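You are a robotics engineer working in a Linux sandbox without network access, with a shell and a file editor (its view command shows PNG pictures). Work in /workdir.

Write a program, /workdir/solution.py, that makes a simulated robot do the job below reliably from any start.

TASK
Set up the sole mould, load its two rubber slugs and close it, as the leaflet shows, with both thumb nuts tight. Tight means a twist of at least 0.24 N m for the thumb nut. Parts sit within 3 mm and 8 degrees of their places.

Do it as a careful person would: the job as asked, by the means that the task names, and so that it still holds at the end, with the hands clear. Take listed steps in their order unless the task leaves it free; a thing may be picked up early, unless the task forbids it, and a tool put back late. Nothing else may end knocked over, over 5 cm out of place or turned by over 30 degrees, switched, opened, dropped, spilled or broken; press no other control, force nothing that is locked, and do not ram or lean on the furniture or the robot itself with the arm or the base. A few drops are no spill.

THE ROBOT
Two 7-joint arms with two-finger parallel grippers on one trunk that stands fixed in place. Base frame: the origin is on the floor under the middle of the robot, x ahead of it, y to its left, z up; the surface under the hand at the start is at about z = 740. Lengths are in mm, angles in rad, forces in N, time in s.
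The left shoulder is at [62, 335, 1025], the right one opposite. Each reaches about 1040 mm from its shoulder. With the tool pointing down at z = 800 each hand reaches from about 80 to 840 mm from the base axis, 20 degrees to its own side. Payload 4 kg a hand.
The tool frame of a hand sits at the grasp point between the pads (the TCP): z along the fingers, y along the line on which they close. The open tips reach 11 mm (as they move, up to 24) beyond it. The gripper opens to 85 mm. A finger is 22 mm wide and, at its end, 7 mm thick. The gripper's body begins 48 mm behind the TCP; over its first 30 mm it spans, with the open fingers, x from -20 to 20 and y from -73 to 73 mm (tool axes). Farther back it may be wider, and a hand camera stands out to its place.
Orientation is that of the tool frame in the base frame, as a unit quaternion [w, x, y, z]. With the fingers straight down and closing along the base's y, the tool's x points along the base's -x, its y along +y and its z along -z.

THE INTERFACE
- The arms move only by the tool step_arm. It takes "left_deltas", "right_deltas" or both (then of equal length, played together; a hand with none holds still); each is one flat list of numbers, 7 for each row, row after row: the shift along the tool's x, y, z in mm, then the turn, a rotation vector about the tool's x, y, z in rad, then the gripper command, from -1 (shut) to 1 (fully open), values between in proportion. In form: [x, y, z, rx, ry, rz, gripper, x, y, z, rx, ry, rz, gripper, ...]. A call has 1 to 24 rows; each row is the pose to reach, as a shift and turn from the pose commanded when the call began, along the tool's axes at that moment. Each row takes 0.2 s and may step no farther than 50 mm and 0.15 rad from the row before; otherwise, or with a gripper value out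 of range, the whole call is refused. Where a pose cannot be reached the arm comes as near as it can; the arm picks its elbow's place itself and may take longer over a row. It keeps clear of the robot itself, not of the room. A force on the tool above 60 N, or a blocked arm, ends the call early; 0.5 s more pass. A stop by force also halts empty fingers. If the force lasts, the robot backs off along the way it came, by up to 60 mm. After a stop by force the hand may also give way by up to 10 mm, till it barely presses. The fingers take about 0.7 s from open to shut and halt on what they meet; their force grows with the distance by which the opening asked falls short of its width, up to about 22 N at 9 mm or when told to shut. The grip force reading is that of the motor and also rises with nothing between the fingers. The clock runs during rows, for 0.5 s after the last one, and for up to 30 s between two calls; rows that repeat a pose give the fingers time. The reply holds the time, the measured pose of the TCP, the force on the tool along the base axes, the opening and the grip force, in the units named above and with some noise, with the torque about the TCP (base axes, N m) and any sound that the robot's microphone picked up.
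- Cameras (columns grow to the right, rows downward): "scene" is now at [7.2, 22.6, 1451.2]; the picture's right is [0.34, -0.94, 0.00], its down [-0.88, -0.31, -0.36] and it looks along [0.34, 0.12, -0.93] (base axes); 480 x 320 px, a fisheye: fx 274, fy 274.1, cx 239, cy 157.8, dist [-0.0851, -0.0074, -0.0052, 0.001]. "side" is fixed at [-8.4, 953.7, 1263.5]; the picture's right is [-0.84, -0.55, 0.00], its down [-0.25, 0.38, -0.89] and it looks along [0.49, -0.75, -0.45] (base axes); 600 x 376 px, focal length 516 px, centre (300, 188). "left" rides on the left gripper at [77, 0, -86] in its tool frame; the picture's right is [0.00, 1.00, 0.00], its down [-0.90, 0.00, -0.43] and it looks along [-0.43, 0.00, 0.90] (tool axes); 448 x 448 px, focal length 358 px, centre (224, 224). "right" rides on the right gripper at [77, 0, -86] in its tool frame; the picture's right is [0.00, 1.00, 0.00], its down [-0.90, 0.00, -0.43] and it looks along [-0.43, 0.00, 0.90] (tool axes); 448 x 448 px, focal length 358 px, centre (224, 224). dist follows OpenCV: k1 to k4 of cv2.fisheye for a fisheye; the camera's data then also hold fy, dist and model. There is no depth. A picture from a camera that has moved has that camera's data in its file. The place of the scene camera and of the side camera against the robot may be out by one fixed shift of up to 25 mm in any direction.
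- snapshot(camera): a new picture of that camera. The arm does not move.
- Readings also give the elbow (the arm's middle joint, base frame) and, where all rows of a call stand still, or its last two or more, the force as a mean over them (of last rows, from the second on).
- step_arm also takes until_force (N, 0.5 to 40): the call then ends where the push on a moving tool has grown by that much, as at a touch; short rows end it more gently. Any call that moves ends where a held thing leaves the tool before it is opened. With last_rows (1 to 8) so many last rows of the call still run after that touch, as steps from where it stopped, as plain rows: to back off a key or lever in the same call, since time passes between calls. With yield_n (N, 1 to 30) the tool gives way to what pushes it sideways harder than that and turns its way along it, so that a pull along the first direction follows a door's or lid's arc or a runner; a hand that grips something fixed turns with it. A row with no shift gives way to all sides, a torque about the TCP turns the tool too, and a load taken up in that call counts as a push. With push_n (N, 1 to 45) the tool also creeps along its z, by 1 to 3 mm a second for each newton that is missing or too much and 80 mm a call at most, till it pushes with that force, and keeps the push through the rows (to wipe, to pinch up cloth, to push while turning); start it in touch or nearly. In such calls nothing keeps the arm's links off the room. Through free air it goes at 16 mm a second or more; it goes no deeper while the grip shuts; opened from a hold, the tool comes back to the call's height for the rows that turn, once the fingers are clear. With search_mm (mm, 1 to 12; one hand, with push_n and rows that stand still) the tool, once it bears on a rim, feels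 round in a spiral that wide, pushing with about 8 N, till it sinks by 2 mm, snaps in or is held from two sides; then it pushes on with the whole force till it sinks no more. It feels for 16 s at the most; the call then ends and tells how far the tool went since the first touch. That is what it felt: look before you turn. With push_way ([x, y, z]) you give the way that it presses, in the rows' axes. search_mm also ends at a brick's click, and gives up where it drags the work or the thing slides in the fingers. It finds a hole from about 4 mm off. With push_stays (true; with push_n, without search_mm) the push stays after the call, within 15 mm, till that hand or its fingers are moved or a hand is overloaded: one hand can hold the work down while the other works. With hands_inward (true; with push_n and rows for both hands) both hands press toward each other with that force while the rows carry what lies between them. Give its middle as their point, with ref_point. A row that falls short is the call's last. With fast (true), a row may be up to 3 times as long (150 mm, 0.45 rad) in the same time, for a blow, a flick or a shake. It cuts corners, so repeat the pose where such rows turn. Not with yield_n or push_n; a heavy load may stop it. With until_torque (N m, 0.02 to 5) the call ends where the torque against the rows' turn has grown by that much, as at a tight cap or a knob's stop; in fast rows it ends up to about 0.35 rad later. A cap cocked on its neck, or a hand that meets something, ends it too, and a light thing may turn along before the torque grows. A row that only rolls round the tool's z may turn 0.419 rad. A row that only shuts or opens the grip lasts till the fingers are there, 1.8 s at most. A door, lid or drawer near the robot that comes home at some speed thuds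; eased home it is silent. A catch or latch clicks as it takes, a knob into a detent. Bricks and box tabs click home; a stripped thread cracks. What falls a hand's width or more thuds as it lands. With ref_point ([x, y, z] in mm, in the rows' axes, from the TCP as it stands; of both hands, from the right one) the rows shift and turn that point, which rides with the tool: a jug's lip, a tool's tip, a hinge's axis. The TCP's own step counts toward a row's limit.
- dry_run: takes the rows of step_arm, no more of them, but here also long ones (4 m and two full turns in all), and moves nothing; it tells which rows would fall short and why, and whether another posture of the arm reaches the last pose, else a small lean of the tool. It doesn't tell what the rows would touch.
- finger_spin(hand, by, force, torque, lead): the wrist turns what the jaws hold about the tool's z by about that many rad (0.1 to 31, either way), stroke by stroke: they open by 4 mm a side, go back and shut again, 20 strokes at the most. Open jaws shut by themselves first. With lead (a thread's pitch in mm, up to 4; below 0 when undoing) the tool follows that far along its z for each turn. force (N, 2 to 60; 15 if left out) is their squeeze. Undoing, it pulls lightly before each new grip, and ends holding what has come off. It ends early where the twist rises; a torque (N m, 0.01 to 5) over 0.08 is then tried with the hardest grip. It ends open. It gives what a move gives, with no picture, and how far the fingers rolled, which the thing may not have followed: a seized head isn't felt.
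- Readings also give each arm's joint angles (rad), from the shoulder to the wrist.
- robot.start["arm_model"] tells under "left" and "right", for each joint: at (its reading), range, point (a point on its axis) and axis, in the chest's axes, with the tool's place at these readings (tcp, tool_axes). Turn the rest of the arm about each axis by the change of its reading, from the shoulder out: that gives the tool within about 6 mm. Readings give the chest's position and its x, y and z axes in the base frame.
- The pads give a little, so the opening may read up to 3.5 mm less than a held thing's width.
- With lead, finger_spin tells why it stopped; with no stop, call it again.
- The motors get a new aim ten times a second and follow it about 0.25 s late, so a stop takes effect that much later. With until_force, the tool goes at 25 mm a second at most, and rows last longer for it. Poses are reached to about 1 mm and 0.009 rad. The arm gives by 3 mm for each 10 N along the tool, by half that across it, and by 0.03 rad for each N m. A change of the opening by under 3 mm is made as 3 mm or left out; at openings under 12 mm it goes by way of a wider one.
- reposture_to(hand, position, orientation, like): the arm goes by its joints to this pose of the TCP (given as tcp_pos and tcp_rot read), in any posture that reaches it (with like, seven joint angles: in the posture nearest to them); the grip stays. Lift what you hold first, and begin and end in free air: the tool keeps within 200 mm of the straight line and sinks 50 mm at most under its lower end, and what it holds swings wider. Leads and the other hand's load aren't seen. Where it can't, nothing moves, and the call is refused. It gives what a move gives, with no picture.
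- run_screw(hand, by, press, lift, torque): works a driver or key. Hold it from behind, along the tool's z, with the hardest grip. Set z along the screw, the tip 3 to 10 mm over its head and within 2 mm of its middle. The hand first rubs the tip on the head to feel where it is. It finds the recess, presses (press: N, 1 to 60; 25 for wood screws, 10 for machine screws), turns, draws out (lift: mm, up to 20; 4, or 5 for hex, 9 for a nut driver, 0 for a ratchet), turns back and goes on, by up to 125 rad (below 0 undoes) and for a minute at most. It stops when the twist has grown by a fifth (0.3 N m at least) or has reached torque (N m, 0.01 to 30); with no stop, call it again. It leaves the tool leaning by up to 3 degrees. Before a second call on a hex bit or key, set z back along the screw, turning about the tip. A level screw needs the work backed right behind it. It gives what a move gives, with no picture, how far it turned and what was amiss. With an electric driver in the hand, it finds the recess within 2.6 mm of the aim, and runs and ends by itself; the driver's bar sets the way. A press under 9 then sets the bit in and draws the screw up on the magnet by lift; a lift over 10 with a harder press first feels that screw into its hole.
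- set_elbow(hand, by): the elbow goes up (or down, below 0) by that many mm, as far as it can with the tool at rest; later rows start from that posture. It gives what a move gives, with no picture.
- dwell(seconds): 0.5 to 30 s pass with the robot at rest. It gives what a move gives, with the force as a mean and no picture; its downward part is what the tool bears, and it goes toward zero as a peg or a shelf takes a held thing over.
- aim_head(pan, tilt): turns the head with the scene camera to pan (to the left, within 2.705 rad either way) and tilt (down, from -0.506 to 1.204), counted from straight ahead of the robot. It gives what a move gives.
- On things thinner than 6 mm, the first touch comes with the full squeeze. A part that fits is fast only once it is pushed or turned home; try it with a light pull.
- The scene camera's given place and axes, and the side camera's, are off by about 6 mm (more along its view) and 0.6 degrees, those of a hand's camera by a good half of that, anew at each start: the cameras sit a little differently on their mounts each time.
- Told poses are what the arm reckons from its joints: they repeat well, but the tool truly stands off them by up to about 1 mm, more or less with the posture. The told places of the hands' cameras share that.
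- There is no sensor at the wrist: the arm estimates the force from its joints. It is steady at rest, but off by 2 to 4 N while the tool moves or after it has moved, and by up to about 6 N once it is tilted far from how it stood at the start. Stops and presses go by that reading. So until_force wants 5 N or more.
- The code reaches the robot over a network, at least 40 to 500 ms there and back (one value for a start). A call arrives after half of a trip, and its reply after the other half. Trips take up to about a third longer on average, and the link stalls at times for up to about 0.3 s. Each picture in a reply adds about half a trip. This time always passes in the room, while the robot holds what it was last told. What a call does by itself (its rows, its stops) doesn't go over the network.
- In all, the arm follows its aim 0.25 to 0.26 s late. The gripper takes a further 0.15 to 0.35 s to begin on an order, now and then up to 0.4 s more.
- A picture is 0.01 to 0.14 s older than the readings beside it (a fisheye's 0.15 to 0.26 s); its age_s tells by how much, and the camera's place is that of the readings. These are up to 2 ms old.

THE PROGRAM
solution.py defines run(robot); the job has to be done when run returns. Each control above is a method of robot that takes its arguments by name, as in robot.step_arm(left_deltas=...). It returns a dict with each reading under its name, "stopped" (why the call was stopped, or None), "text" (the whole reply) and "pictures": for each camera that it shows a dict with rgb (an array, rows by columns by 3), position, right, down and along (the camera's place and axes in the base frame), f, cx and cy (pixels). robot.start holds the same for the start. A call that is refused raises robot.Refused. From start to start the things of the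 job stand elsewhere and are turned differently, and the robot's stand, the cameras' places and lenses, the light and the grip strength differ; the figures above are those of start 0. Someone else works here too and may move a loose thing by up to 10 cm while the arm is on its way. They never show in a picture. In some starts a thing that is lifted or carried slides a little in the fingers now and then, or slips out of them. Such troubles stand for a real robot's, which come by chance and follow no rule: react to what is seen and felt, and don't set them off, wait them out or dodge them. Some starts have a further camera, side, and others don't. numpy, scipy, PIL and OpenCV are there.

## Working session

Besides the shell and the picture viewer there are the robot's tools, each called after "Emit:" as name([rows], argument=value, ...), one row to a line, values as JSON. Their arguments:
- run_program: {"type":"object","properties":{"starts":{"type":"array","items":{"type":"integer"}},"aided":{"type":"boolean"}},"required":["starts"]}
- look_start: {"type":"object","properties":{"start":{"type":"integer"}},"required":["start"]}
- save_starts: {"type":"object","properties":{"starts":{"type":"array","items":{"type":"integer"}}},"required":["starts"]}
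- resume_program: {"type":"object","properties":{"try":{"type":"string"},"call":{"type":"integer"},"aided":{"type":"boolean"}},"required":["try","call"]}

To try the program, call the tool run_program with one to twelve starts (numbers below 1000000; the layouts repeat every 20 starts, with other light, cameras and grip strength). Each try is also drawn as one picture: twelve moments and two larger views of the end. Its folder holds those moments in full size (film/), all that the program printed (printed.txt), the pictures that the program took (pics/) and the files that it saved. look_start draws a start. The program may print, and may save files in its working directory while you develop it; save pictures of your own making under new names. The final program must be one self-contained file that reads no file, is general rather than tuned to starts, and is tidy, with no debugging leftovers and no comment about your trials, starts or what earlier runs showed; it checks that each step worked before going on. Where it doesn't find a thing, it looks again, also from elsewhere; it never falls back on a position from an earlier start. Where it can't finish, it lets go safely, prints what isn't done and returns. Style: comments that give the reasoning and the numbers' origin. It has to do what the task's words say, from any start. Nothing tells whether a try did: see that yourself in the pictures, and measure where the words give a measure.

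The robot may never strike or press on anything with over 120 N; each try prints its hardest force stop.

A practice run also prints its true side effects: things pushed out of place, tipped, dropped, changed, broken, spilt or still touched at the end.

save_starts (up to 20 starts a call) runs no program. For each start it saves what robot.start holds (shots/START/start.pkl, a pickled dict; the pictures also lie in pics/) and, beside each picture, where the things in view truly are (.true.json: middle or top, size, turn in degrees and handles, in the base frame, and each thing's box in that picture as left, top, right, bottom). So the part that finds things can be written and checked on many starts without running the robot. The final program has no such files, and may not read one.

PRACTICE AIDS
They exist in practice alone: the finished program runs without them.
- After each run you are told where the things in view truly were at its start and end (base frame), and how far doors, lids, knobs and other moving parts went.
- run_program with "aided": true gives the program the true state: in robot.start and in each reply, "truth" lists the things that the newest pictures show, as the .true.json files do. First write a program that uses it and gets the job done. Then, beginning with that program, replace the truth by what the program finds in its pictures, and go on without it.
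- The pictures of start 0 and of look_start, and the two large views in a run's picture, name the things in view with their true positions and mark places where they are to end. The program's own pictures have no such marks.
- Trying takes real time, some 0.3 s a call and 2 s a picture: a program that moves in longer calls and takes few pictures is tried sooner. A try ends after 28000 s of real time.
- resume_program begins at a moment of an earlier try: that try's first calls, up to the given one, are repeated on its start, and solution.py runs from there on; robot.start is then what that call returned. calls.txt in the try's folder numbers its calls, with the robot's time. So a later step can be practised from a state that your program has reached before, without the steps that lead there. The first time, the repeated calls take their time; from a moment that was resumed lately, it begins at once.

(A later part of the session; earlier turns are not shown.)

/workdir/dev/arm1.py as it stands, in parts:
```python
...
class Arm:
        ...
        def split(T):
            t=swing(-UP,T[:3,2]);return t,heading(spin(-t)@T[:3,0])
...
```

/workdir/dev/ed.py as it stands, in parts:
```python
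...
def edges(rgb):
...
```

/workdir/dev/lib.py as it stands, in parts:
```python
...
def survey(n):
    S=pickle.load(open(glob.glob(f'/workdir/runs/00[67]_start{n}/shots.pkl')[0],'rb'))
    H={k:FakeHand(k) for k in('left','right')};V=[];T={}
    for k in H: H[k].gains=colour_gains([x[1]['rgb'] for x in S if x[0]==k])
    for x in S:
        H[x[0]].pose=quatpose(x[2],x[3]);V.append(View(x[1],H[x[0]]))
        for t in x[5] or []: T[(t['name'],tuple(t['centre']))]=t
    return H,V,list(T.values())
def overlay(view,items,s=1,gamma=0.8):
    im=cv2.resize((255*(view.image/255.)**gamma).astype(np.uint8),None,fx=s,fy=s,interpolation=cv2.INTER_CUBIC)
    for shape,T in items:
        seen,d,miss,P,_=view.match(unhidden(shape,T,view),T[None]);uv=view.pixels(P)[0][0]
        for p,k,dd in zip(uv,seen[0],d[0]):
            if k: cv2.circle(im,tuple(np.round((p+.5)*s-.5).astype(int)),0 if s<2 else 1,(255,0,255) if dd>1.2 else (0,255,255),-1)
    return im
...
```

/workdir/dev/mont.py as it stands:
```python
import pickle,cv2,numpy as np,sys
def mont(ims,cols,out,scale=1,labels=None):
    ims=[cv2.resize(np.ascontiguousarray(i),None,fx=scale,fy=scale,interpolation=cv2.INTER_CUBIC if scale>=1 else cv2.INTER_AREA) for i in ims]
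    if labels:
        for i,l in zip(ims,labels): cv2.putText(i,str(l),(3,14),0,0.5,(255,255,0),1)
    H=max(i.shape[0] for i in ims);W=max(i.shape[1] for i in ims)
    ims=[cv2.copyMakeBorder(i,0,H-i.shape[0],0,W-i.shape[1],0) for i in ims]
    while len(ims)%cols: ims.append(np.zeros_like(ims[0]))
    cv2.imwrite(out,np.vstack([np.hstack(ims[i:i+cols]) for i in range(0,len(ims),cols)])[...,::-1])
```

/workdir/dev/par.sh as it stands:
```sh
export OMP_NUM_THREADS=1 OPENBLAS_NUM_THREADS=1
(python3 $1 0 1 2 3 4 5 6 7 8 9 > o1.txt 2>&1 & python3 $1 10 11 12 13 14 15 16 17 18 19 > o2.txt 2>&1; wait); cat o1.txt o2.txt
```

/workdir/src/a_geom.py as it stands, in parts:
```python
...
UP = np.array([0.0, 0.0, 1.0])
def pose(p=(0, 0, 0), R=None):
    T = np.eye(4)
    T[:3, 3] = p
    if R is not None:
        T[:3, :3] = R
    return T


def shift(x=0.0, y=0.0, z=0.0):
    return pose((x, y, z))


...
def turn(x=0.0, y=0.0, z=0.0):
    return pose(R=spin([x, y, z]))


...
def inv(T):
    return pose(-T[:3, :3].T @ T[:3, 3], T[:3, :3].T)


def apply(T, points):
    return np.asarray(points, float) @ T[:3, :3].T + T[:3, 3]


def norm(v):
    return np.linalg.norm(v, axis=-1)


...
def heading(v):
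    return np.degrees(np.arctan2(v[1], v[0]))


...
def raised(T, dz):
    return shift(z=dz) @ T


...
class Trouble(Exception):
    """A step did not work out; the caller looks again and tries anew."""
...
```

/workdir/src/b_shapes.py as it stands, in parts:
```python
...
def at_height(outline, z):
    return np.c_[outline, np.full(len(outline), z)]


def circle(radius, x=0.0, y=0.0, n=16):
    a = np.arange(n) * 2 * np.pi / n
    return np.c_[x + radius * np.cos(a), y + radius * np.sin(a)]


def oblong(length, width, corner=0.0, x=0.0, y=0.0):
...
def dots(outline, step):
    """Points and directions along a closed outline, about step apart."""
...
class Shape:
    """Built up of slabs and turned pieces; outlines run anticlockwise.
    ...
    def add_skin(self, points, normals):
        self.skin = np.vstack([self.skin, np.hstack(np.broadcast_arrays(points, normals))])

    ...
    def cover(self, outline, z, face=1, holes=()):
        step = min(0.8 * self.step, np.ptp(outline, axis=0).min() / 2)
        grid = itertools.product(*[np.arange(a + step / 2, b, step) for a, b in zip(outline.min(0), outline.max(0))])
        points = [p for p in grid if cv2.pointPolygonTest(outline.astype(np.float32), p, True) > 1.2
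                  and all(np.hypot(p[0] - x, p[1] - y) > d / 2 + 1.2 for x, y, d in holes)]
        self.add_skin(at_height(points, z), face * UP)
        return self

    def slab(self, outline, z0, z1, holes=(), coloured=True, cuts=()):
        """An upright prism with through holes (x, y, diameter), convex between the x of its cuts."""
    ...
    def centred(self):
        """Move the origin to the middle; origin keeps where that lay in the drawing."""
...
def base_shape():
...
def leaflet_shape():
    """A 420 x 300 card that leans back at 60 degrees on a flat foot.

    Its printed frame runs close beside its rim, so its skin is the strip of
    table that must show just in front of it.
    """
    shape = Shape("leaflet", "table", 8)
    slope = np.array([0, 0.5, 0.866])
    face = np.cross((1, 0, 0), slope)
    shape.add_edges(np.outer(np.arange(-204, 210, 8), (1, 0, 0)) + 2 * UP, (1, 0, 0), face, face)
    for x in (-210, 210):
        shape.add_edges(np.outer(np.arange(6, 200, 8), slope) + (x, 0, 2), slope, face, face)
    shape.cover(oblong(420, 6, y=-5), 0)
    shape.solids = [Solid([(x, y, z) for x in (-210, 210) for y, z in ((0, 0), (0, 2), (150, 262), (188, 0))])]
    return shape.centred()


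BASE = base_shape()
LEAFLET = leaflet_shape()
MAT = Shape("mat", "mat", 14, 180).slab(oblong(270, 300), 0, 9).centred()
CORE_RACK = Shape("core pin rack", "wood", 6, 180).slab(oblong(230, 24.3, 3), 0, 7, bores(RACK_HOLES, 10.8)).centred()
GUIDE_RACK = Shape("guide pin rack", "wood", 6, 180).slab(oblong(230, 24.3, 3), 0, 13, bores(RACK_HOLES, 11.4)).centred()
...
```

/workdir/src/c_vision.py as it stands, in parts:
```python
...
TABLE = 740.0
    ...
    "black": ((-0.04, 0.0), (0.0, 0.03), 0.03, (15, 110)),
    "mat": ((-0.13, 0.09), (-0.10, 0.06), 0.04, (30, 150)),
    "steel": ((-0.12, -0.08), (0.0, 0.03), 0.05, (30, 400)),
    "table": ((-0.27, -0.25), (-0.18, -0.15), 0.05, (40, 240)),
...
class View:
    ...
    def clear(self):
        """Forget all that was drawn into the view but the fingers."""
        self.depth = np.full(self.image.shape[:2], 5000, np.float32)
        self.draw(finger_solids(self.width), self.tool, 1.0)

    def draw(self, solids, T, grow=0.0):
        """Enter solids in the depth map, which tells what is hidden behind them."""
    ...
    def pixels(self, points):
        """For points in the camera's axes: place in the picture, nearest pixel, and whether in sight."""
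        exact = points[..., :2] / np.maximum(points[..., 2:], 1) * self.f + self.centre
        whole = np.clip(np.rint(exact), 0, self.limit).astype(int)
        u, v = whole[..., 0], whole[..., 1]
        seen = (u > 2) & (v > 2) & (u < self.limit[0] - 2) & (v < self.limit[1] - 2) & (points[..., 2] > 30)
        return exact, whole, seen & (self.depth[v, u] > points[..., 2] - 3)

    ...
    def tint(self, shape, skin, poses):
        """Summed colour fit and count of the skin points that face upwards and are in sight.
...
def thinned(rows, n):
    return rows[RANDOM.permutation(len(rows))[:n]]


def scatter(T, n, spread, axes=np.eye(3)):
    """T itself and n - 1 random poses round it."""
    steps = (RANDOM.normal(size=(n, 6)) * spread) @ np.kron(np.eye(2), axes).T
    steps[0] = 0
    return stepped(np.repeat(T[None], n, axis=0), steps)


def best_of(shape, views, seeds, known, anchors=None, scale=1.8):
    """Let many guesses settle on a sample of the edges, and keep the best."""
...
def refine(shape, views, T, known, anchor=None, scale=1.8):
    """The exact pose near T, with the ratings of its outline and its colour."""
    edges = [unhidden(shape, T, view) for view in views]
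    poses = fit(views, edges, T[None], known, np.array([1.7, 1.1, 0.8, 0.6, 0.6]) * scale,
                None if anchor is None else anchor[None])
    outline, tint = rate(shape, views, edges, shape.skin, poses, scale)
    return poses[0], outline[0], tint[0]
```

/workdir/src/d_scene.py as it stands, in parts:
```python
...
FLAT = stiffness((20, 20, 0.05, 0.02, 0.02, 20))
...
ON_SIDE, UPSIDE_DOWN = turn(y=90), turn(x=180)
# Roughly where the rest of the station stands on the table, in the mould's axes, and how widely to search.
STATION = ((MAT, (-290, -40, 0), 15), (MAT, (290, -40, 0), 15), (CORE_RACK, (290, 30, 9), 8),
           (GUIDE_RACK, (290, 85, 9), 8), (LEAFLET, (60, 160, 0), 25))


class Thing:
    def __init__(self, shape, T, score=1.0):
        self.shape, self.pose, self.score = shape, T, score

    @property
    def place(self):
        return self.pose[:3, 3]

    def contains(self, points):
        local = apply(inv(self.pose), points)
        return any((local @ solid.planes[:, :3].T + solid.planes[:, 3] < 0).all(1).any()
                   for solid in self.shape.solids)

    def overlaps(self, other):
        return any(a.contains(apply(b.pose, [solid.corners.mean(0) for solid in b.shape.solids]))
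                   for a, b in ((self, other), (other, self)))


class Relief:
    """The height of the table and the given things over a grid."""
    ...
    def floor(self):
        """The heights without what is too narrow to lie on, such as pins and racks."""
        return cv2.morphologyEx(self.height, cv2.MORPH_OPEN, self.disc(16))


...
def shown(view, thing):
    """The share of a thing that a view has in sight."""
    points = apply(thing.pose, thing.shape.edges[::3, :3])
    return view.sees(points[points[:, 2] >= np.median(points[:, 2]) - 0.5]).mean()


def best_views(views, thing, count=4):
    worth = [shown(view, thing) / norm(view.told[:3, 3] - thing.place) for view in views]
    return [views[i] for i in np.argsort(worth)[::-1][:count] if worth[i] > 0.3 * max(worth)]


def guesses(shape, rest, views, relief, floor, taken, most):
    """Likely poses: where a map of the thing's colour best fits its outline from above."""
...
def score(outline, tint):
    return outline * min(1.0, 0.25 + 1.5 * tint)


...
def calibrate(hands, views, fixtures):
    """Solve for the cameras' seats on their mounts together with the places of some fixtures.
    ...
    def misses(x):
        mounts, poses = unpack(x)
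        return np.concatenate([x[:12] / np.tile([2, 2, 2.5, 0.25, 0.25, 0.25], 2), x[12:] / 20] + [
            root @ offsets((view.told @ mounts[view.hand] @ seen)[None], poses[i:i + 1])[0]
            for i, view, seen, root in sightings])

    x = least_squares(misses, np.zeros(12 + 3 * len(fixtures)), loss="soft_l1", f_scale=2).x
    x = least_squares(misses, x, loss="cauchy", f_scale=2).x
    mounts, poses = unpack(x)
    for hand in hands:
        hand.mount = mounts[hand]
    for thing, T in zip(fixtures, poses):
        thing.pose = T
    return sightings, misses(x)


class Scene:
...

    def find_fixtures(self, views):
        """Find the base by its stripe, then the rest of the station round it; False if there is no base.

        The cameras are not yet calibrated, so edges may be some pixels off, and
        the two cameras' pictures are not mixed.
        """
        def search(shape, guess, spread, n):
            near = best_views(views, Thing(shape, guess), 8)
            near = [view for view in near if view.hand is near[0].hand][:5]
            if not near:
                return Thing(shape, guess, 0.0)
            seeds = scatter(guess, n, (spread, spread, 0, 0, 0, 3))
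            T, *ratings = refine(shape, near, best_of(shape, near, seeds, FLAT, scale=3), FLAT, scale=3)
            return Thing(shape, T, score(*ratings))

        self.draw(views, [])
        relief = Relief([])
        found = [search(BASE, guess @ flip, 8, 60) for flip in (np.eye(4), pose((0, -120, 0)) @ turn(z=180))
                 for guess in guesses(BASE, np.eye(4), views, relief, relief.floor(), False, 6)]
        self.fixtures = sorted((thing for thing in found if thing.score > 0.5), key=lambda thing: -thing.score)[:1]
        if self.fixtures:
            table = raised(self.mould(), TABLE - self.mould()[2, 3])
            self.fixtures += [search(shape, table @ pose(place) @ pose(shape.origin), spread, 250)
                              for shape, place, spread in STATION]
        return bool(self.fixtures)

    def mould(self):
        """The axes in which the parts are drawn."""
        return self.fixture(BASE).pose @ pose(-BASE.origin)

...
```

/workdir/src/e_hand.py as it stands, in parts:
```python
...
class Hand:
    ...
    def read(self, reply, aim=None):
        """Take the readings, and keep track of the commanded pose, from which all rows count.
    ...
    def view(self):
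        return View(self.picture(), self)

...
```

```bash
cd /workdir/dev; cat > t4.py <<'EOF'
exec(open('lib.py').read())
def fixtures(n):
    H,V,T=survey(n);sc=Scene();t=time.time();sc.find_fixtures(V);t1=time.time()-t
    sc.draw(V,[sc.fixtures[5]])
    calibrate(list(H.values()),V,[sc.fixtures[i] for i in (0,3,4)])
    sc.draw(V,[])
    for t in sc.fixtures: t.pose,*r=refine(t.shape,best_views(V,t,6),t.pose,FLAT);t.score=score(*r)
    return H,V,T,sc,t1
if __name__=='__main__':
  for n in map(int,sys.argv[1:]):
    H,V,T,sc,t1=fixtures(n);M=inv(sc.mould())
    g=sorted([t['centre'] for t in T if t['name']=='guide pin'],key=lambda c:-c[1])[0]
    print(n,f'{t1:.0f}s',(sc.mould()[:2,3]-g[:2]).round(1),*[f"{t.shape.name[:4]} {apply(M,t.place)[:2].round(0)} {heading((M@t.pose)[:3,0]):.1f} {t.score:.2f}" for t in sc.fixtures[1:]],f'{sc.fixtures[0].score:.2f}',flush=True)
EOF
sh par.sh t4.py
```

```text
0 3s [-85.7 194.8] mat [-276.  -54.] 1.0 0.70 mat [292. -42.] -0.0 0.74 core [292.  28.] -0.0 0.86 guid [292.  83.] 0.1 0.82 leaf [ 62. 244.] 4.0 0.63 0.75
1 3s [-85.5 197. ] mat [-287.  -20.] -1.3 0.77 mat [293. -88.] -0.1 0.31 core [297.  29.] -0.4 0.65 guid [297.  83.] -0.1 0.82 leaf [ 29. 256.] 1.0 0.70 0.82
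2 3s [-83.5 194.2] mat [-291.  -53.] -2.5 0.59 mat [294. -43.] -0.1 0.67 core [294.  27.] -0.1 0.78 guid [294.  82.] -0.1 0.80 leaf [ 59. 253.] 2.6 0.61 0.84
3 3s [-83.2 193.1] mat [-285.  -59.] -1.4 0.50 mat [290. -40.] 0.1 0.84 core [290.  31.] 0.1 0.92 guid [290.  86.] 0.1 0.86 leaf [  5. 261.] 2.2 0.72 0.79
4 4s [-82.4 191.1] mat [-278.  -36.] 1.2 0.73 mat [286. -41.] 0.0 0.84 core [286.  30.] 0.1 0.91 guid [286.  85.] 0.1 0.82 leaf [-10. 248.] 3.3 0.65 0.68
5 3s [-90.3 198.7] mat [-290.  -40.] -0.1 0.47 mat [292. -31.] -0.2 0.75 core [292.  39.] -0.3 0.91 guid [292.  94.] -0.3 0.77 leaf [ 30. 265.] -6.6 0.45 0.53
6 3s [-84.2 192. ] mat [-290.  -27.] 3.6 0.64 mat [290. -72.] 0.4 0.50 core [289.  35.] 0.3 0.66 guid [289.  90.] 0.3 0.85 leaf [ 23. 260.] -3.5 0.51 0.75
7 4s [-80.8 193.9] mat [-293.  -38.] 1.2 0.67 mat [287. -42.] 0.2 0.70 core [287.  28.] 0.2 0.83 guid [286.  83.] 0.1 0.78 leaf [ 90. 249.] 2.3 0.50 0.63
8 3s [-81.2 196.8] mat [-278.  -52.] -1.6 0.77 mat [291. -44.] -0.1 0.77 core [292.  26.] -0.1 0.93 guid [292.  81.] -0.1 0.79 leaf [  8. 233.] 0.4 0.61 0.54
9 3s [-85.8 197.5] mat [-290.  -40.] -0.3 0.61 mat [290. -41.] -0.4 0.75 core [290.  30.] -0.2 0.87 guid [291.  85.] -0.3 0.83 leaf [ 99. 269.] 1.1 0.46 0.78
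10 4s [-79.9 193.7] mat [-293.  -40.] 0.1 0.74 mat [287. -49.] -0.1 0.72 core [288.  22.] -0.1 0.90 guid [288.  77.] -0.0 0.77 leaf [ 38. 264.] 4.5 0.72 0.71
11 4s [-81.7 191.5] mat [-284.  -50.] 0.7 0.55 mat [290. -46.] -0.1 0.78 core [289.  25.] -0.1 0.88 guid [289.  81.] -0.2 0.81 leaf [ 63. 261.] 1.8 0.74 0.70
12 3s [-88.1 197. ] mat [-289.  -40.] -0.0 0.46 mat [294. -38.] -0.2 0.67 core [294.  32.] -0.3 0.91 guid [294.  87.] -0.1 0.59 leaf [ 39. 263.] -2.6 0.49 0.70
13 4s [-86.6 191.7] mat [-277.  -40.] 0.4 0.77 mat [292. -40.] 0.0 0.59 core [291.  30.] -0.1 0.76 guid [291.  86.] -0.2 0.61 leaf [  1. 263.] 1.3 0.65 0.72
14 4s [-84.3 195.8] mat [-290.  -57.] 1.6 0.70 mat [293. -41.] -0.2 0.76 core [293.  29.] -0.4 0.84 guid [293.  85.] -0.3 0.75 leaf [ 44. 261.] -0.4 0.66 0.70
15 4s [-85.5 193. ] mat [-281.  -12.] 2.0 0.63 mat [288. -37.] 0.0 0.83 core [288.  34.] 0.0 0.89 guid [288.  88.] 0.0 0.82 leaf [ 16. 267.] 1.0 0.56 0.72
16 4s [-83.5 195.1] mat [-290.  -40.] -0.0 0.73 mat [291. -78.] -0.2 0.61 core [292.  29.] -0.2 0.87 guid [292.  84.] -0.2 0.85 leaf [ 66. 255.] 1.1 0.69 0.81
17 3s [-80.6 191.3] mat [-282.  -18.] 0.4 0.66 mat [288. -47.] -0.1 0.63 core [288.  24.] -0.2 0.65 guid [288.  79.] -0.2 0.83 leaf [ 95. 263.] 0.2 0.44 0.80
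18 4s [-79.5 190.6] mat [-285.  -47.] -1.5 0.48 mat [284. -46.] -0.0 0.60 core [285.  24.] 0.0 0.73 guid [285.  80.] 0.0 0.64 leaf [ 66. 240.] -2.4 0.49 0.73
19 4s [-84.9 195.5] mat [-288.  -26.] 4.8 0.63 mat [291. -45.] -0.1 0.68 core [292.  26.] -0.0 0.75 guid [292.  81.] -0.0 0.80 leaf [ 86. 253.] -2.5 0.57 0.80
```

```bash
cd /workdir/dev; cat > t8.py <<'EOF'
exec(open('t4.py').read().split("if __name__")[0])
def topview(V,sc,items,step=1.5,z=749):
    g=np.dstack(np.meshgrid(np.arange(860,160,-step),np.arange(800,-520,-step),indexing='ij'));P=np.insert(g,2,z,axis=2)
    best=np.zeros(g.shape[:2]);im=np.zeros((*g.shape[:2],3),np.uint8)
    for v in V:
        v.clear();l=apply(inv(v.pose),P);ex,wh,seen=v.pixels(l);w=seen*((v.pose[2,3]-z)/norm(l))**2/norm(l)
        s=cv2.remap(np.clip(v.image*v.hand.gains,0,255).astype(np.uint8),ex[...,0].astype(np.float32),ex[...,1].astype(np.float32),cv2.INTER_LINEAR);m=w>best;im[m]=s[m];best[m]=w[m]
    im=np.ascontiguousarray(im)
    for t in items:
        for p in apply(t.pose,t.shape.edges[::2,:3]):
            if p[2]<790: cv2.circle(im,(int((800-p[1])/step),int((860-p[0])/step)),0,(255,0,255),-1)
    return im
if __name__=='__main__':
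  ims=[]
  for n in map(int,sys.argv[1:]):
    H,V,T,sc,t1=fixtures(n);ims.append(topview(V,sc,sc.fixtures))
  mont(ims,2,'o.png',labels=sys.argv[1:])
EOF
python3 t8.py 5 12 1 6
```

```text
(no output)
```

View /workdir/dev/o.png

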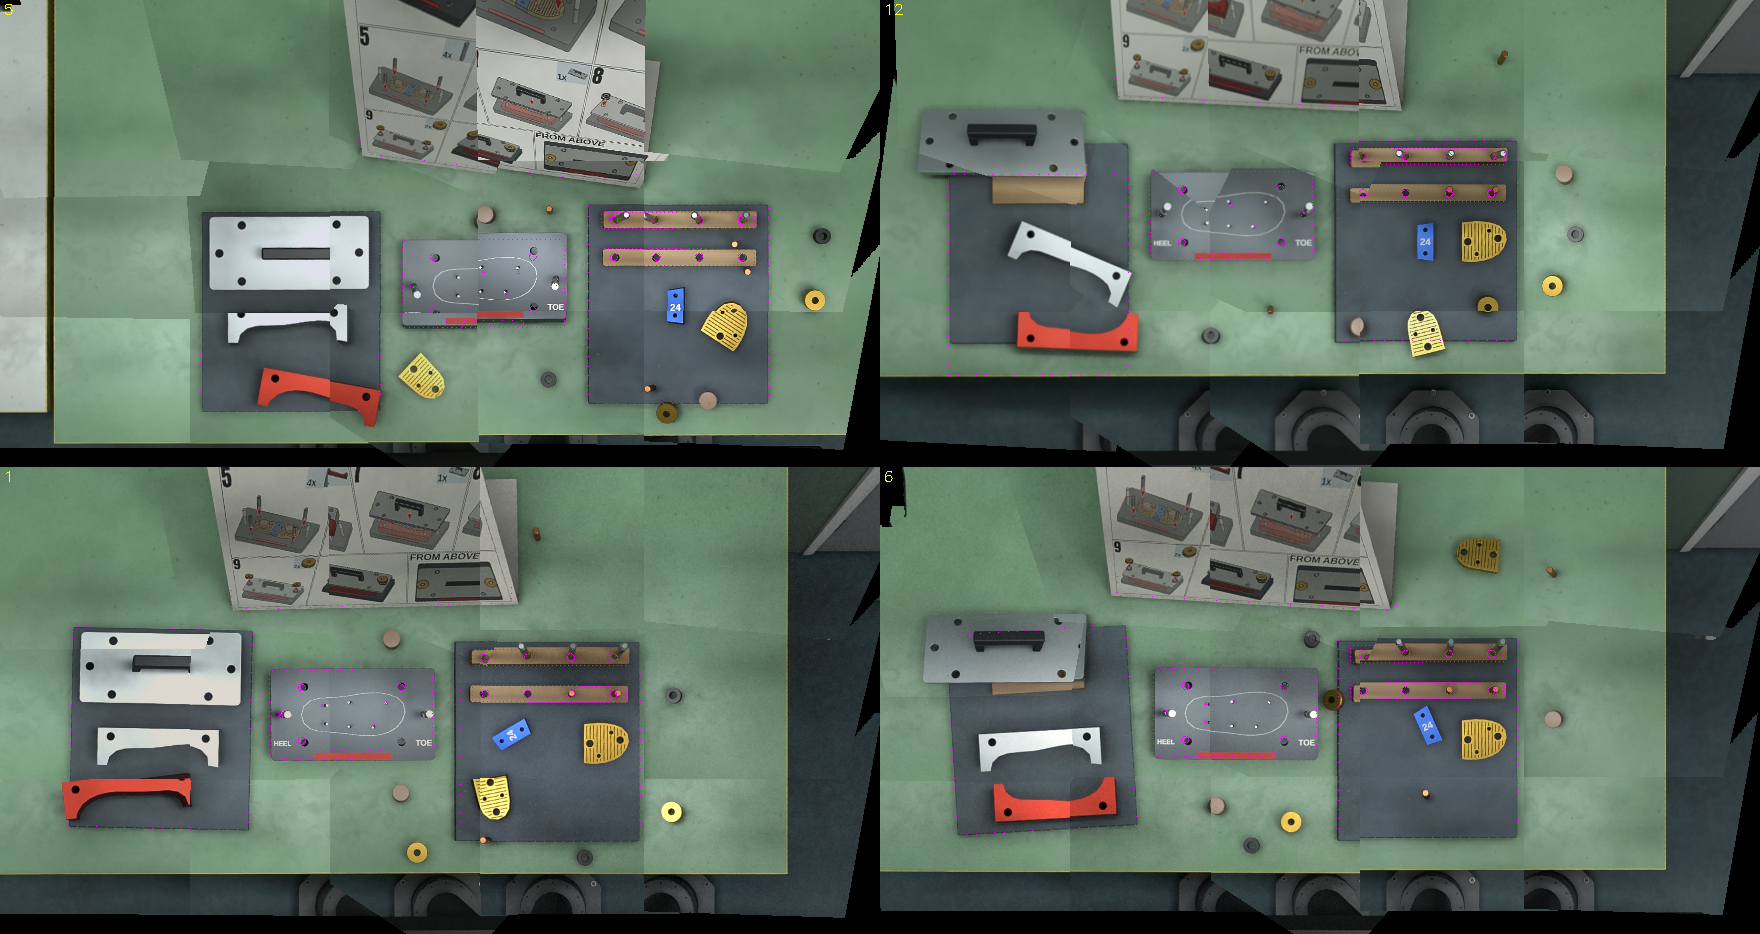

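```bash
cd /workdir; python3 - <<'EOF'
p='/workdir/src/b_shapes.py';s=open(p).read()
s=s.replace('''    shape.cover(oblong(420, 6, y=-5), 0)
''','''    points = dots(oblong(432, 206, y=97), 8)[0]
    shape.add_skin(at_height(points[points[:, 1] < 70], 0), UP)
''').replace('''    Its printed frame runs close beside its rim, so its skin is the strip of
    table that must show just in front of it.''','''    Its printed frame runs close beside its rim, so its skin is the strip of
    table that must show just round its foot.''')
s=s.replace('''BASE = base_shape()
''','''def mat_shape():
    """Parts cover much of a mat, so its skin too is the table round it."""
    shape = Shape("mat", "table", 14, 180).slab(oblong(270, 300), 0, 9, coloured=False)
    shape.add_skin(at_height(dots(oblong(284, 314), 14)[0], 0), UP)
    return shape.centred()


BASE = base_shape()
''').replace('''MAT = Shape("mat", "mat", 14, 180).slab(oblong(270, 300), 0, 9).centred()
''','''MAT = mat_shape()
LID_REST = Shape("lid rest", "wood", 6, 180).slab(oblong(140, 50), 0, 7).centred()
''')
open(p,'w').write(s)
p='/workdir/src/c_vision.py';s=open(p).read()
s=s.replace('''    "mat": ((-0.13, 0.09), (-0.10, 0.06), 0.04, (30, 150)),
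''','')
open(p,'w').write(s)
p='/workdir/src/d_scene.py';s=open(p).read()
s=s.replace('''            seeds = scatter(guess, n, (spread, spread, 0, 0, 0, 3))
''','''            seeds = scatter(guess, 15 * n, (spread, spread, 0, 0, 0, 4))
            skin = thinned(shape.skin[shape.skin[:, 5] > 0.7], 100)
            tinted, area = np.sum([view.tint(shape, skin, seeds) for view in near], axis=0)
            seeds = seeds[np.argsort(-tinted / (area + 20))[:n]]
''').replace("(LEAFLET, (60, 160, 0), 25))","(LEAFLET, (50, 160, 0), 30))").replace("spread, 250)","spread, 200)")
open(p,'w').write(s)
EOF
cd dev; sh par.sh t4.py | cut -c1-200
```

```text
0 4s [-85.8 194.8] mat [-276.  -54.] 1.0 0.76 mat [292. -42.] -0.0 0.74 core [292.  28.] -0.0 0.86 guid [292.  83.] 0.1 0.82 leaf [ 55. 243.] 3.8 0.59 0.75
1 4s [-85.5 196.9] mat [-287.  -20.] -1.3 0.81 mat [293. -42.] -0.1 0.52 core [297.  29.] -0.4 0.65 guid [297.  83.] -0.1 0.82 leaf [ 29. 256.] 1.0 0.70 0.82
2 4s [-83.5 194.2] mat [-291.  -53.] -2.5 0.59 mat [294. -43.] -0.1 0.67 core [294.  27.] -0.1 0.78 guid [294.  82.] -0.1 0.80 leaf [ 50. 252.] 2.6 0.60 0.84
3 4s [-83.3 193.1] mat [-285.  -59.] -1.3 0.50 mat [290. -40.] 0.1 0.84 core [290.  31.] 0.1 0.92 guid [290.  86.] 0.1 0.86 leaf [ 63. 267.] 2.4 0.30 0.80
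4 4s [-82.4 191.2] mat [-278.  -36.] 1.2 0.78 mat [286. -40.] 0.0 0.84 core [286.  30.] 0.1 0.90 guid [286.  85.] 0.1 0.82 leaf [118. 255.] 3.4 0.34 0.68
5 4s [-90.3 198.7] mat [-290.  -40.] -0.1 0.56 mat [292. -31.] -0.2 0.75 core [292.  39.] -0.3 0.91 guid [292.  94.] -0.3 0.77 leaf [ 67. 264.] -7.7 0.45 0.53
6 4s [-84.1 192. ] mat [-290.  -27.] 3.6 0.63 mat [290. -36.] 0.2 0.64 core [289.  35.] 0.3 0.66 guid [289.  90.] 0.3 0.85 leaf [111. 255.] -3.1 0.37 0.74
7 5s [-80.6 193.8] mat [-293.  -38.] 1.2 0.67 mat [287. -42.] 0.2 0.70 core [287.  28.] 0.2 0.83 guid [286.  83.] 0.0 0.78 leaf [-12. 246.] 3.0 0.60 0.63
8 4s [-81.2 196.7] mat [-278.  -53.] -1.5 0.83 mat [291. -44.] -0.1 0.78 core [291.  26.] -0.1 0.91 guid [291.  82.] -0.0 0.79 leaf [  8. 237.] -0.4 0.59 0.56
9 4s [-85.8 197.4] mat [-290.  -40.] -0.3 0.61 mat [292. -40.] 0.0 0.53 core [290.  30.] -0.2 0.86 guid [291.  85.] -0.3 0.82 leaf [-12. 267.] 1.0 0.75 0.78
10 4s [-79.9 193.6] mat [-293.  -40.] 0.1 0.75 mat [287. -49.] -0.1 0.71 core [288.  22.] -0.1 0.90 guid [288.  77.] -0.0 0.77 leaf [ 47. 264.] 5.0 0.48 0.71
11 4s [-81.7 191.4] mat [-284.  -50.] 0.7 0.55 mat [290. -46.] -0.1 0.78 core [289.  25.] -0.1 0.88 guid [289.  81.] -0.2 0.81 leaf [ 62. 256.] 1.6 0.64 0.69
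12 4s [-88.3 197. ] mat [-289.  -46.] -0.1 0.41 mat [294. -38.] -0.2 0.67 core [294.  32.] -0.3 0.91 guid [294.  87.] -0.2 0.58 leaf [ 87. 260.] -2.2 0.36 0.70
13 4s [-86.7 191.7] mat [-277.  -40.] 0.4 0.77 mat [292. -40.] -0.0 0.60 core [291.  30.] -0.1 0.76 guid [291.  86.] -0.2 0.61 leaf [ 71. 264.] 1.2 0.49 0.72
14 5s [-84.2 195.7] mat [-290.  -57.] 1.6 0.70 mat [293. -41.] -0.2 0.76 core [293.  29.] -0.4 0.84 guid [293.  85.] -0.3 0.75 leaf [ 34. 260.] 0.2 0.64 0.69
15 4s [-85.5 193. ] mat [-281.  -12.] 2.0 0.63 mat [288. -37.] -0.0 0.83 core [288.  34.] 0.0 0.89 guid [288.  88.] 0.0 0.82 leaf [118. 269.] 0.7 0.42 0.72
16 5s [-83.5 195.1] mat [-290.  -40.] -0.0 0.78 mat [291. -42.] -0.2 0.79 core [292.  29.] -0.2 0.87 guid [292.  84.] -0.2 0.85 leaf [ 66. 255.] 1.1 0.69 0.81
17 4s [-80.7 191.3] mat [-282.  -18.] 0.4 0.66 mat [288. -47.] -0.1 0.63 core [288.  24.] -0.2 0.65 guid [288.  79.] -0.2 0.83 leaf [ 97. 263.] 0.5 0.43 0.80
18 5s [-79.4 190.6] mat [-286.  -47.] -1.5 0.51 mat [284. -46.] -0.0 0.60 core [285.  24.] 0.0 0.73 guid [285.  80.] 0.0 0.64 leaf [ 66. 241.] -2.4 0.49 0.73
19 5s [-84.8 195.4] mat [-288.  -26.] 4.8 0.66 mat [291. -45.] -0.1 0.70 core [292.  26.] -0.0 0.75 guid [292.  81.] -0.0 0.80 leaf [ 86. 253.] -2.6 0.56 0.80
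```

```bash
cd /workdir/dev; cat > t9.py <<'EOF'
exec(open('t4.py').read().split("if __name__")[0])
ims=[]
for n in map(int,sys.argv[1:]):
    H,V,T,sc,t1=fixtures(n);f=sc.fixtures[5];print(apply(inv(sc.mould()),f.place),f.score,[round(shown(v,f),2) for v in V])
    ims+=[overlay(V[i],[(f.shape,f.pose)]) for i in (3,2,11,12)]
mont(ims,4,'o.png',0.8)
EOF
python3 t9.py 4 15 17
```

```text
[142.38 256.91 106.99] 0.3063327922592407 [np.float64(0.06), np.float64(0.41), np.float64(0.53), np.float64(0.0), np.float64(0.0), np.float64(0.0), np.float64(0.0), np.float64(0.0), np.float64(0.0), np.float64(0.0), np.float64(0.35), np.float64(0.44), np.float64(0.38), np.float64(0.29), np.float64(0.0)]
[121.68 268.64 106.98] 0.3953405029696125 [np.float64(0.06), np.float64(0.38), np.float64(0.65), np.float64(0.56), np.float64(0.29), np.float64(0.0), np.float64(0.0), np.float64(0.0), np.float64(0.0), np.float64(0.0), np.float64(0.38), np.float64(0.62), np.float64(0.26), np.float64(0.06), np.float64(0.0)]
[ 94.5  262.89 107.  ] 0.4304552211326814 [np.float64(0.03), np.float64(0.53), np.float64(0.62), np.float64(0.68), np.float64(0.5), np.float64(0.03), np.float64(0.0), np.float64(0.0), np.float64(0.24), np.float64(0.0), np.float64(0.29), np.float64(0.47), np.float64(0.0), np.float64(0.0), np.float64(0.0)]
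```

View /workdir/dev/o.png

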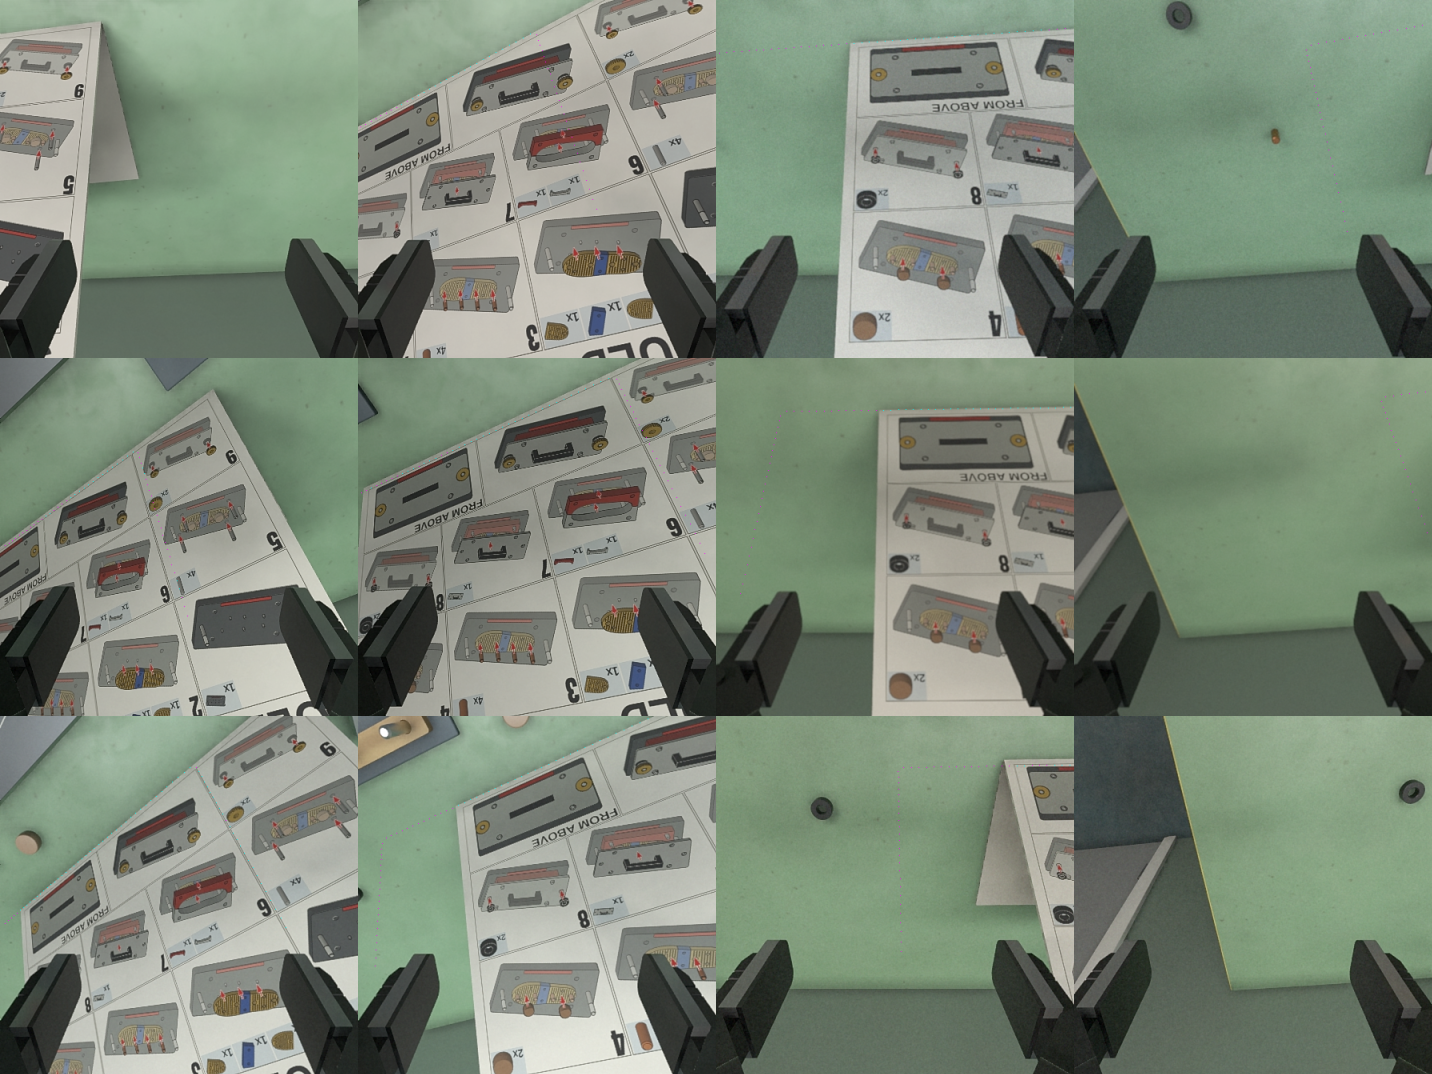

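```bash
cd /workdir; python3 - <<'EOF'
p='/workdir/src/d_scene.py';s=open(p).read()
a=s.index('    def find_fixtures');b=s.index('    def mould(self)')
s=s[:a]+'''    def find_fixtures(self, hands, views):
        """Find the base by its stripe, then the rest of the station round it."""
        def search(shape, guess, spread, n, calibrated=False):
            near = best_views(views, Thing(shape, guess), 8)
            if not calibrated:  # the two cameras may still disagree by several pixels
                near = [view for view in near if view.hand is near[0].hand][:5]
            if not near:
                return Thing(shape, guess, 0.0)
            seeds = scatter(guess, 15 * n, (spread, spread, 0, 0, 0, 4))
            skin = thinned(shape.skin[shape.skin[:, 5] > 0.7], 100)
            tinted, area = np.sum([view.tint(shape, skin, seeds) for view in near], axis=0)
            seeds = seeds[np.argsort(-tinted / (area + 20))[:n]]
            T, *ratings = refine(shape, near, best_of(shape, near, seeds, FLAT, scale=3), FLAT, scale=3)
            return Thing(shape, T, score(*ratings))

        def beside(shape, x, y, z):
            return raised(self.mould(), TABLE - self.mould()[2, 3]) @ shift(x, y, z) @ pose(shape.origin)

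        self.draw(views, [])
        relief = Relief([])
        found = [search(BASE, guess @ flip, 8, 60) for flip in (np.eye(4), shift(y=-120) @ turn(z=180))
                 for guess in guesses(BASE, np.eye(4), views, relief, relief.floor(), False, 6)]
        self.fixtures = sorted((thing for thing in found if thing.score > 0.5), key=lambda thing: -thing.score)[:1]
        if not self.fixtures:
            raise Trouble("the mould's base is not in sight")
        # The station keeps its plan; these places, in the mould's axes, are only where each search begins.
        self.fixtures += [search(shape, beside(shape, 290, y, 9), 8, 200) for shape, y in ((CORE_RACK, 30), (GUIDE_RACK, 85))]
        calibrate(hands, views, self.fixtures)
        mats = [search(MAT, beside(MAT, x, -40, 0), 15, 200, True) for x in (-290, 290)]
        rest = Thing(LID_REST, mats[0].pose @ shift(0, 85, 8))
        self.fixtures += [*mats, rest, search(LEAFLET, beside(LEAFLET, 25, 160, 0), 25, 300, True)]

'''+s[b:]
a=s.index('# Roughly where the rest');b=s.index('\n\nclass Thing')
s=s[:a]+s[b:]
s=s.replace("    return sightings, misses(x)\n","")
open(p,'w').write(s)
EOF
cd dev; python3 - <<'EOF'
s=open('t4.py').read()
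a=s.index('    H,V,T=survey');b=s.index('    return H,V')
s=s[:a]+"    H,V,T=survey(n);sc=Scene();t=time.time();sc.find_fixtures(list(H.values()),V);t1=time.time()-t\n"+s[b:]
open('t4.py','w').write(s)
EOF
sh par.sh t4.py | sed 's/core.*guid/guid/; s/lid .*leaf/leaf/'
```

```text
0 5s [-85.1 194.7] guid [292.  83.] 0.1 0.74 mat [-276.  -55.] 1.1 0.87 mat [292. -42.] 0.1 0.86 leaf [ 56. 243.] 4.0 0.76 0.73
1 4s [-85.5 196.8] guid [297.  84.] 0.0 0.50 mat [-287.  -21.] -1.2 0.86 mat [293. -41.] -0.1 0.64 leaf [ 30. 254.] 0.8 0.74 0.60
2 4s [-83.5 194.1] guid [294.  83.] 0.0 0.60 mat [-291.  -53.] -2.4 0.63 mat [294. -42.] -0.0 0.79 leaf [ 54. 253.] 2.6 0.70 0.83
3 4s [-83.2 193. ] guid [290.  86.] 0.1 0.82 mat [-286.  -56.] -1.6 0.81 mat [290. -40.] 0.2 0.91 leaf [  4. 258.] 1.9 0.71 0.80
4 4s [-82.3 191.1] guid [286.  85.] 0.0 0.73 mat [-278.  -35.] 1.1 0.85 mat [286. -41.] -0.1 0.93 leaf [-10. 248.] 3.2 0.81 0.63
5 4s [-89.6 199.5] guid [293.  93.] -0.0 0.68 mat [-287.  -42.] 0.3 0.75 mat [293. -32.] -0.1 0.85 leaf [ 39. 261.] -6.5 0.62 0.52
6 4s [-84.5 192.4] guid [289.  90.] 0.3 0.75 mat [-290.  -26.] 3.6 0.73 mat [291. -35.] 0.2 0.75 leaf [ 29. 256.] -3.1 0.71 0.88
7 5s [-80.7 194. ] guid [287.  82.] -0.0 0.73 mat [-293.  -38.] 1.1 0.77 mat [287. -42.] 0.1 0.85 leaf [-20. 244.] 2.2 0.79 0.88
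8 4s [-81.  197.2] guid [293.  81.] -0.3 0.64 mat [-277.  -52.] -1.6 0.92 mat [292. -45.] -0.2 0.86 leaf [  8. 233.] 0.3 0.76 0.56
9 4s [-85.5 197.2] guid [290.  85.] -0.3 0.48 mat [-290.  -40.] -0.2 0.71 mat [290. -40.] -0.3 0.86 leaf [  9. 266.] 1.8 0.45 0.64
10 5s [-79.9 193.6] guid [288.  76.] -0.1 0.63 mat [-293.  -40.] 0.0 0.82 mat [287. -49.] -0.1 0.83 leaf [ 39. 263.] 3.6 0.72 0.59
11 5s [-81.4 191.4] guid [290.  80.] -0.2 0.75 mat [-285.  -50.] 0.8 0.66 mat [290. -46.] -0.1 0.89 leaf [ 63. 256.] 1.3 0.75 0.87
12 4s [-88.3 196.8] guid [294.  88.] -0.2 0.84 mat [-290.  -48.] -0.2 0.53 mat [293. -38.] -0.2 0.79 leaf [ 54. 259.] -2.5 0.66 0.85
13 4s [-86.4 191.4] guid [291.  84.] 0.2 0.58 mat [-278.  -40.] 0.3 0.87 mat [291. -41.] -0.2 0.83 leaf [ 48. 262.] 1.8 0.51 0.78
14 5s [-84.  195.3] guid [293.  86.] -0.1 0.85 mat [-291.  -59.] 2.1 0.79 mat [293. -40.] 0.1 0.86 leaf [ 41. 259.] 0.4 0.77 0.86
15 5s [-85.5 193.1] guid [288.  89.] 0.2 0.83 mat [-281.  -13.] 2.1 0.72 mat [289. -37.] 0.1 0.91 leaf [ 17. 264.] 0.8 0.76 0.87
16 5s [-83.4 195.2] guid [292.  84.] -0.1 0.88 mat [-290.  -41.] 0.0 0.86 mat [291. -41.] -0.1 0.89 leaf [ 65. 254.] 1.2 0.83 0.63
17 4s [-80.5 191.5] guid [288.  79.] -0.1 0.84 mat [-282.  -18.] 0.5 0.77 mat [288. -47.] -0.1 0.76 leaf [ 68. 263.] 0.3 0.52 0.90
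18 4s [-79.9 191.1] guid [286.  79.] -0.2 0.84 mat [-285.  -46.] -1.7 0.60 mat [285. -46.] -0.3 0.74 leaf [ 68. 239.] -3.1 0.56 0.86
19 5s [-85.3 195.6] guid [292.  81.] -0.3 0.87 mat [-288.  -26.] 4.7 0.78 mat [291. -44.] -0.1 0.86 leaf [ 83. 253.] -2.2 0.60 0.82
```

```bash
cd /workdir; python3 - <<'EOF'
p='/workdir/src/d_scene.py';s=open(p).read()
a=s.index('            seeds = scatter(guess, 15 * n');b=s.index('            return Thing(shape, T, score(*ratings))\n\n        def beside')
s=s[:a]+'''            skin = thinned(shape.skin[shape.skin[:, 5] > 0.7], 100)
            # A long edge fits at many places along it, so each direction is then searched by itself.
            for x, y, yaw in ((spread, spread, 4), (1.5 * spread, 1, 0.3), (1, spread / 2, 1)):
                seeds = scatter(guess, 10 * n, (x, y, 0, 0, 0, yaw), guess[:3, :3])
                tinted, area = np.sum([view.tint(shape, skin, seeds) for view in near], axis=0)
                seeds = np.r_[guess[None], seeds[np.argsort(-tinted / (area + 20))[:n]], seeds[1:n]]
                guess = best_of(shape, near, seeds, FLAT, scale=3)
            T, *ratings = refine(shape, near, guess, FLAT, scale=3)
'''+s[b:]
s=s.replace("guess @ flip, 8, 60)","guess @ flip, 8, 15)").replace("9), 8, 200)","9), 8, 40)").replace("15, 200, True)","15, 50, True)").replace("25, 300, True)","25, 80, True)")
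open(p,'w').write(s)
EOF
cd dev; sh par.sh t4.py | sed 's/core.*guid/guid/; s/lid .*leaf/leaf/'
```

```text
0 5s [-85.2 194.6] guid [292.  83.] 0.1 0.74 mat [-276.  -55.] 1.1 0.87 mat [292. -42.] 0.1 0.87 leaf [ 56. 243.] 4.0 0.77 0.73
1 5s [-85.6 196.8] guid [297.  84.] 0.0 0.51 mat [-287.  -21.] -1.2 0.86 mat [293. -41.] -0.1 0.65 leaf [ 29. 256.] 1.0 0.81 0.60
2 4s [-83.5 194.1] guid [294.  83.] 0.0 0.60 mat [-291.  -53.] -2.4 0.63 mat [294. -42.] -0.0 0.79 leaf [ 54. 253.] 2.6 0.70 0.83
3 4s [-83. 193.] guid [290.  86.] 0.1 0.82 mat [-285.  -56.] -1.7 0.81 mat [290. -40.] 0.2 0.91 leaf [  5. 260.] 2.3 0.82 0.80
4 5s [-82.3 191.1] guid [286.  85.] 0.0 0.73 mat [-278.  -36.] 1.1 0.85 mat [286. -41.] -0.0 0.93 leaf [-10. 248.] 3.2 0.81 0.63
5 4s [-89.6 199.5] guid [293.  93.] -0.0 0.68 mat [-287.  -42.] 0.3 0.75 mat [293. -32.] -0.1 0.85 leaf [ 39. 262.] -7.3 0.69 0.52
6 4s [-84.4 192.4] guid [289.  90.] 0.3 0.75 mat [-290.  -26.] 3.6 0.73 mat [291. -35.] 0.2 0.75 leaf [ 28. 260.] -3.3 0.77 0.88
7 5s [-80.7 194.1] guid [287.  82.] -0.0 0.73 mat [-293.  -38.] 1.1 0.77 mat [287. -42.] 0.2 0.84 leaf [-20. 244.] 2.2 0.80 0.88
8 5s [-81.  197.2] guid [292.  81.] -0.3 0.64 mat [-277.  -52.] -1.6 0.92 mat [292. -44.] -0.2 0.86 leaf [  8. 233.] 0.3 0.76 0.57
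9 4s [-85.4 197.3] guid [290.  85.] -0.4 0.46 mat [-290.  -40.] -0.2 0.71 mat [290. -41.] -0.3 0.86 leaf [-12. 266.] 1.1 0.85 0.65
10 5s [-79.9 193.6] guid [288.  76.] -0.1 0.65 mat [-293.  -40.] 0.0 0.82 mat [287. -49.] -0.1 0.83 leaf [ 38. 264.] 4.6 0.86 0.59
11 5s [-81.5 191.5] guid [290.  80.] -0.2 0.75 mat [-284.  -50.] 0.6 0.66 mat [290. -46.] -0.1 0.89 leaf [ 64. 260.] 1.7 0.86 0.87
12 5s [-88.1 196.7] guid [294.  88.] -0.2 0.84 mat [-289.  -41.] 0.1 0.54 mat [293. -38.] -0.1 0.80 leaf [ 47. 260.] -3.1 0.76 0.85
13 5s [-86.4 191.5] guid [291.  84.] 0.2 0.58 mat [-277.  -40.] 0.3 0.87 mat [291. -42.] -0.0 0.83 leaf [  8. 263.] 1.0 0.82 0.78
14 6s [-84.1 195.4] guid [293.  86.] -0.1 0.85 mat [-291.  -59.] 2.1 0.79 mat [293. -40.] 0.0 0.86 leaf [ 38. 262.] -0.4 0.82 0.86
15 5s [-85.5 193.1] guid [288.  89.] 0.2 0.83 mat [-281.  -13.] 2.1 0.71 mat [289. -37.] 0.1 0.91 leaf [ 16. 264.] 1.0 0.77 0.87
16 5s [-83.5 195.1] guid [292.  84.] -0.1 0.88 mat [-290.  -41.] 0.0 0.86 mat [291. -41.] -0.1 0.89 leaf [ 65. 254.] 1.2 0.83 0.63
17 5s [-80.4 191.5] guid [288.  78.] -0.2 0.84 mat [-282.  -18.] 0.5 0.77 mat [288. -47.] -0.1 0.77 leaf [-20. 263.] 0.6 0.84 0.90
18 5s [-79.8 191.1] guid [286.  79.] -0.2 0.84 mat [-285.  -46.] -1.7 0.60 mat [285. -46.] -0.3 0.74 leaf [ 68. 239.] -3.2 0.56 0.86
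19 5s [-85.3 195.6] guid [292.  81.] -0.2 0.87 mat [-288.  -26.] 4.8 0.78 mat [291. -44.] -0.1 0.87 leaf [-23. 258.] -2.7 0.87 0.83
```

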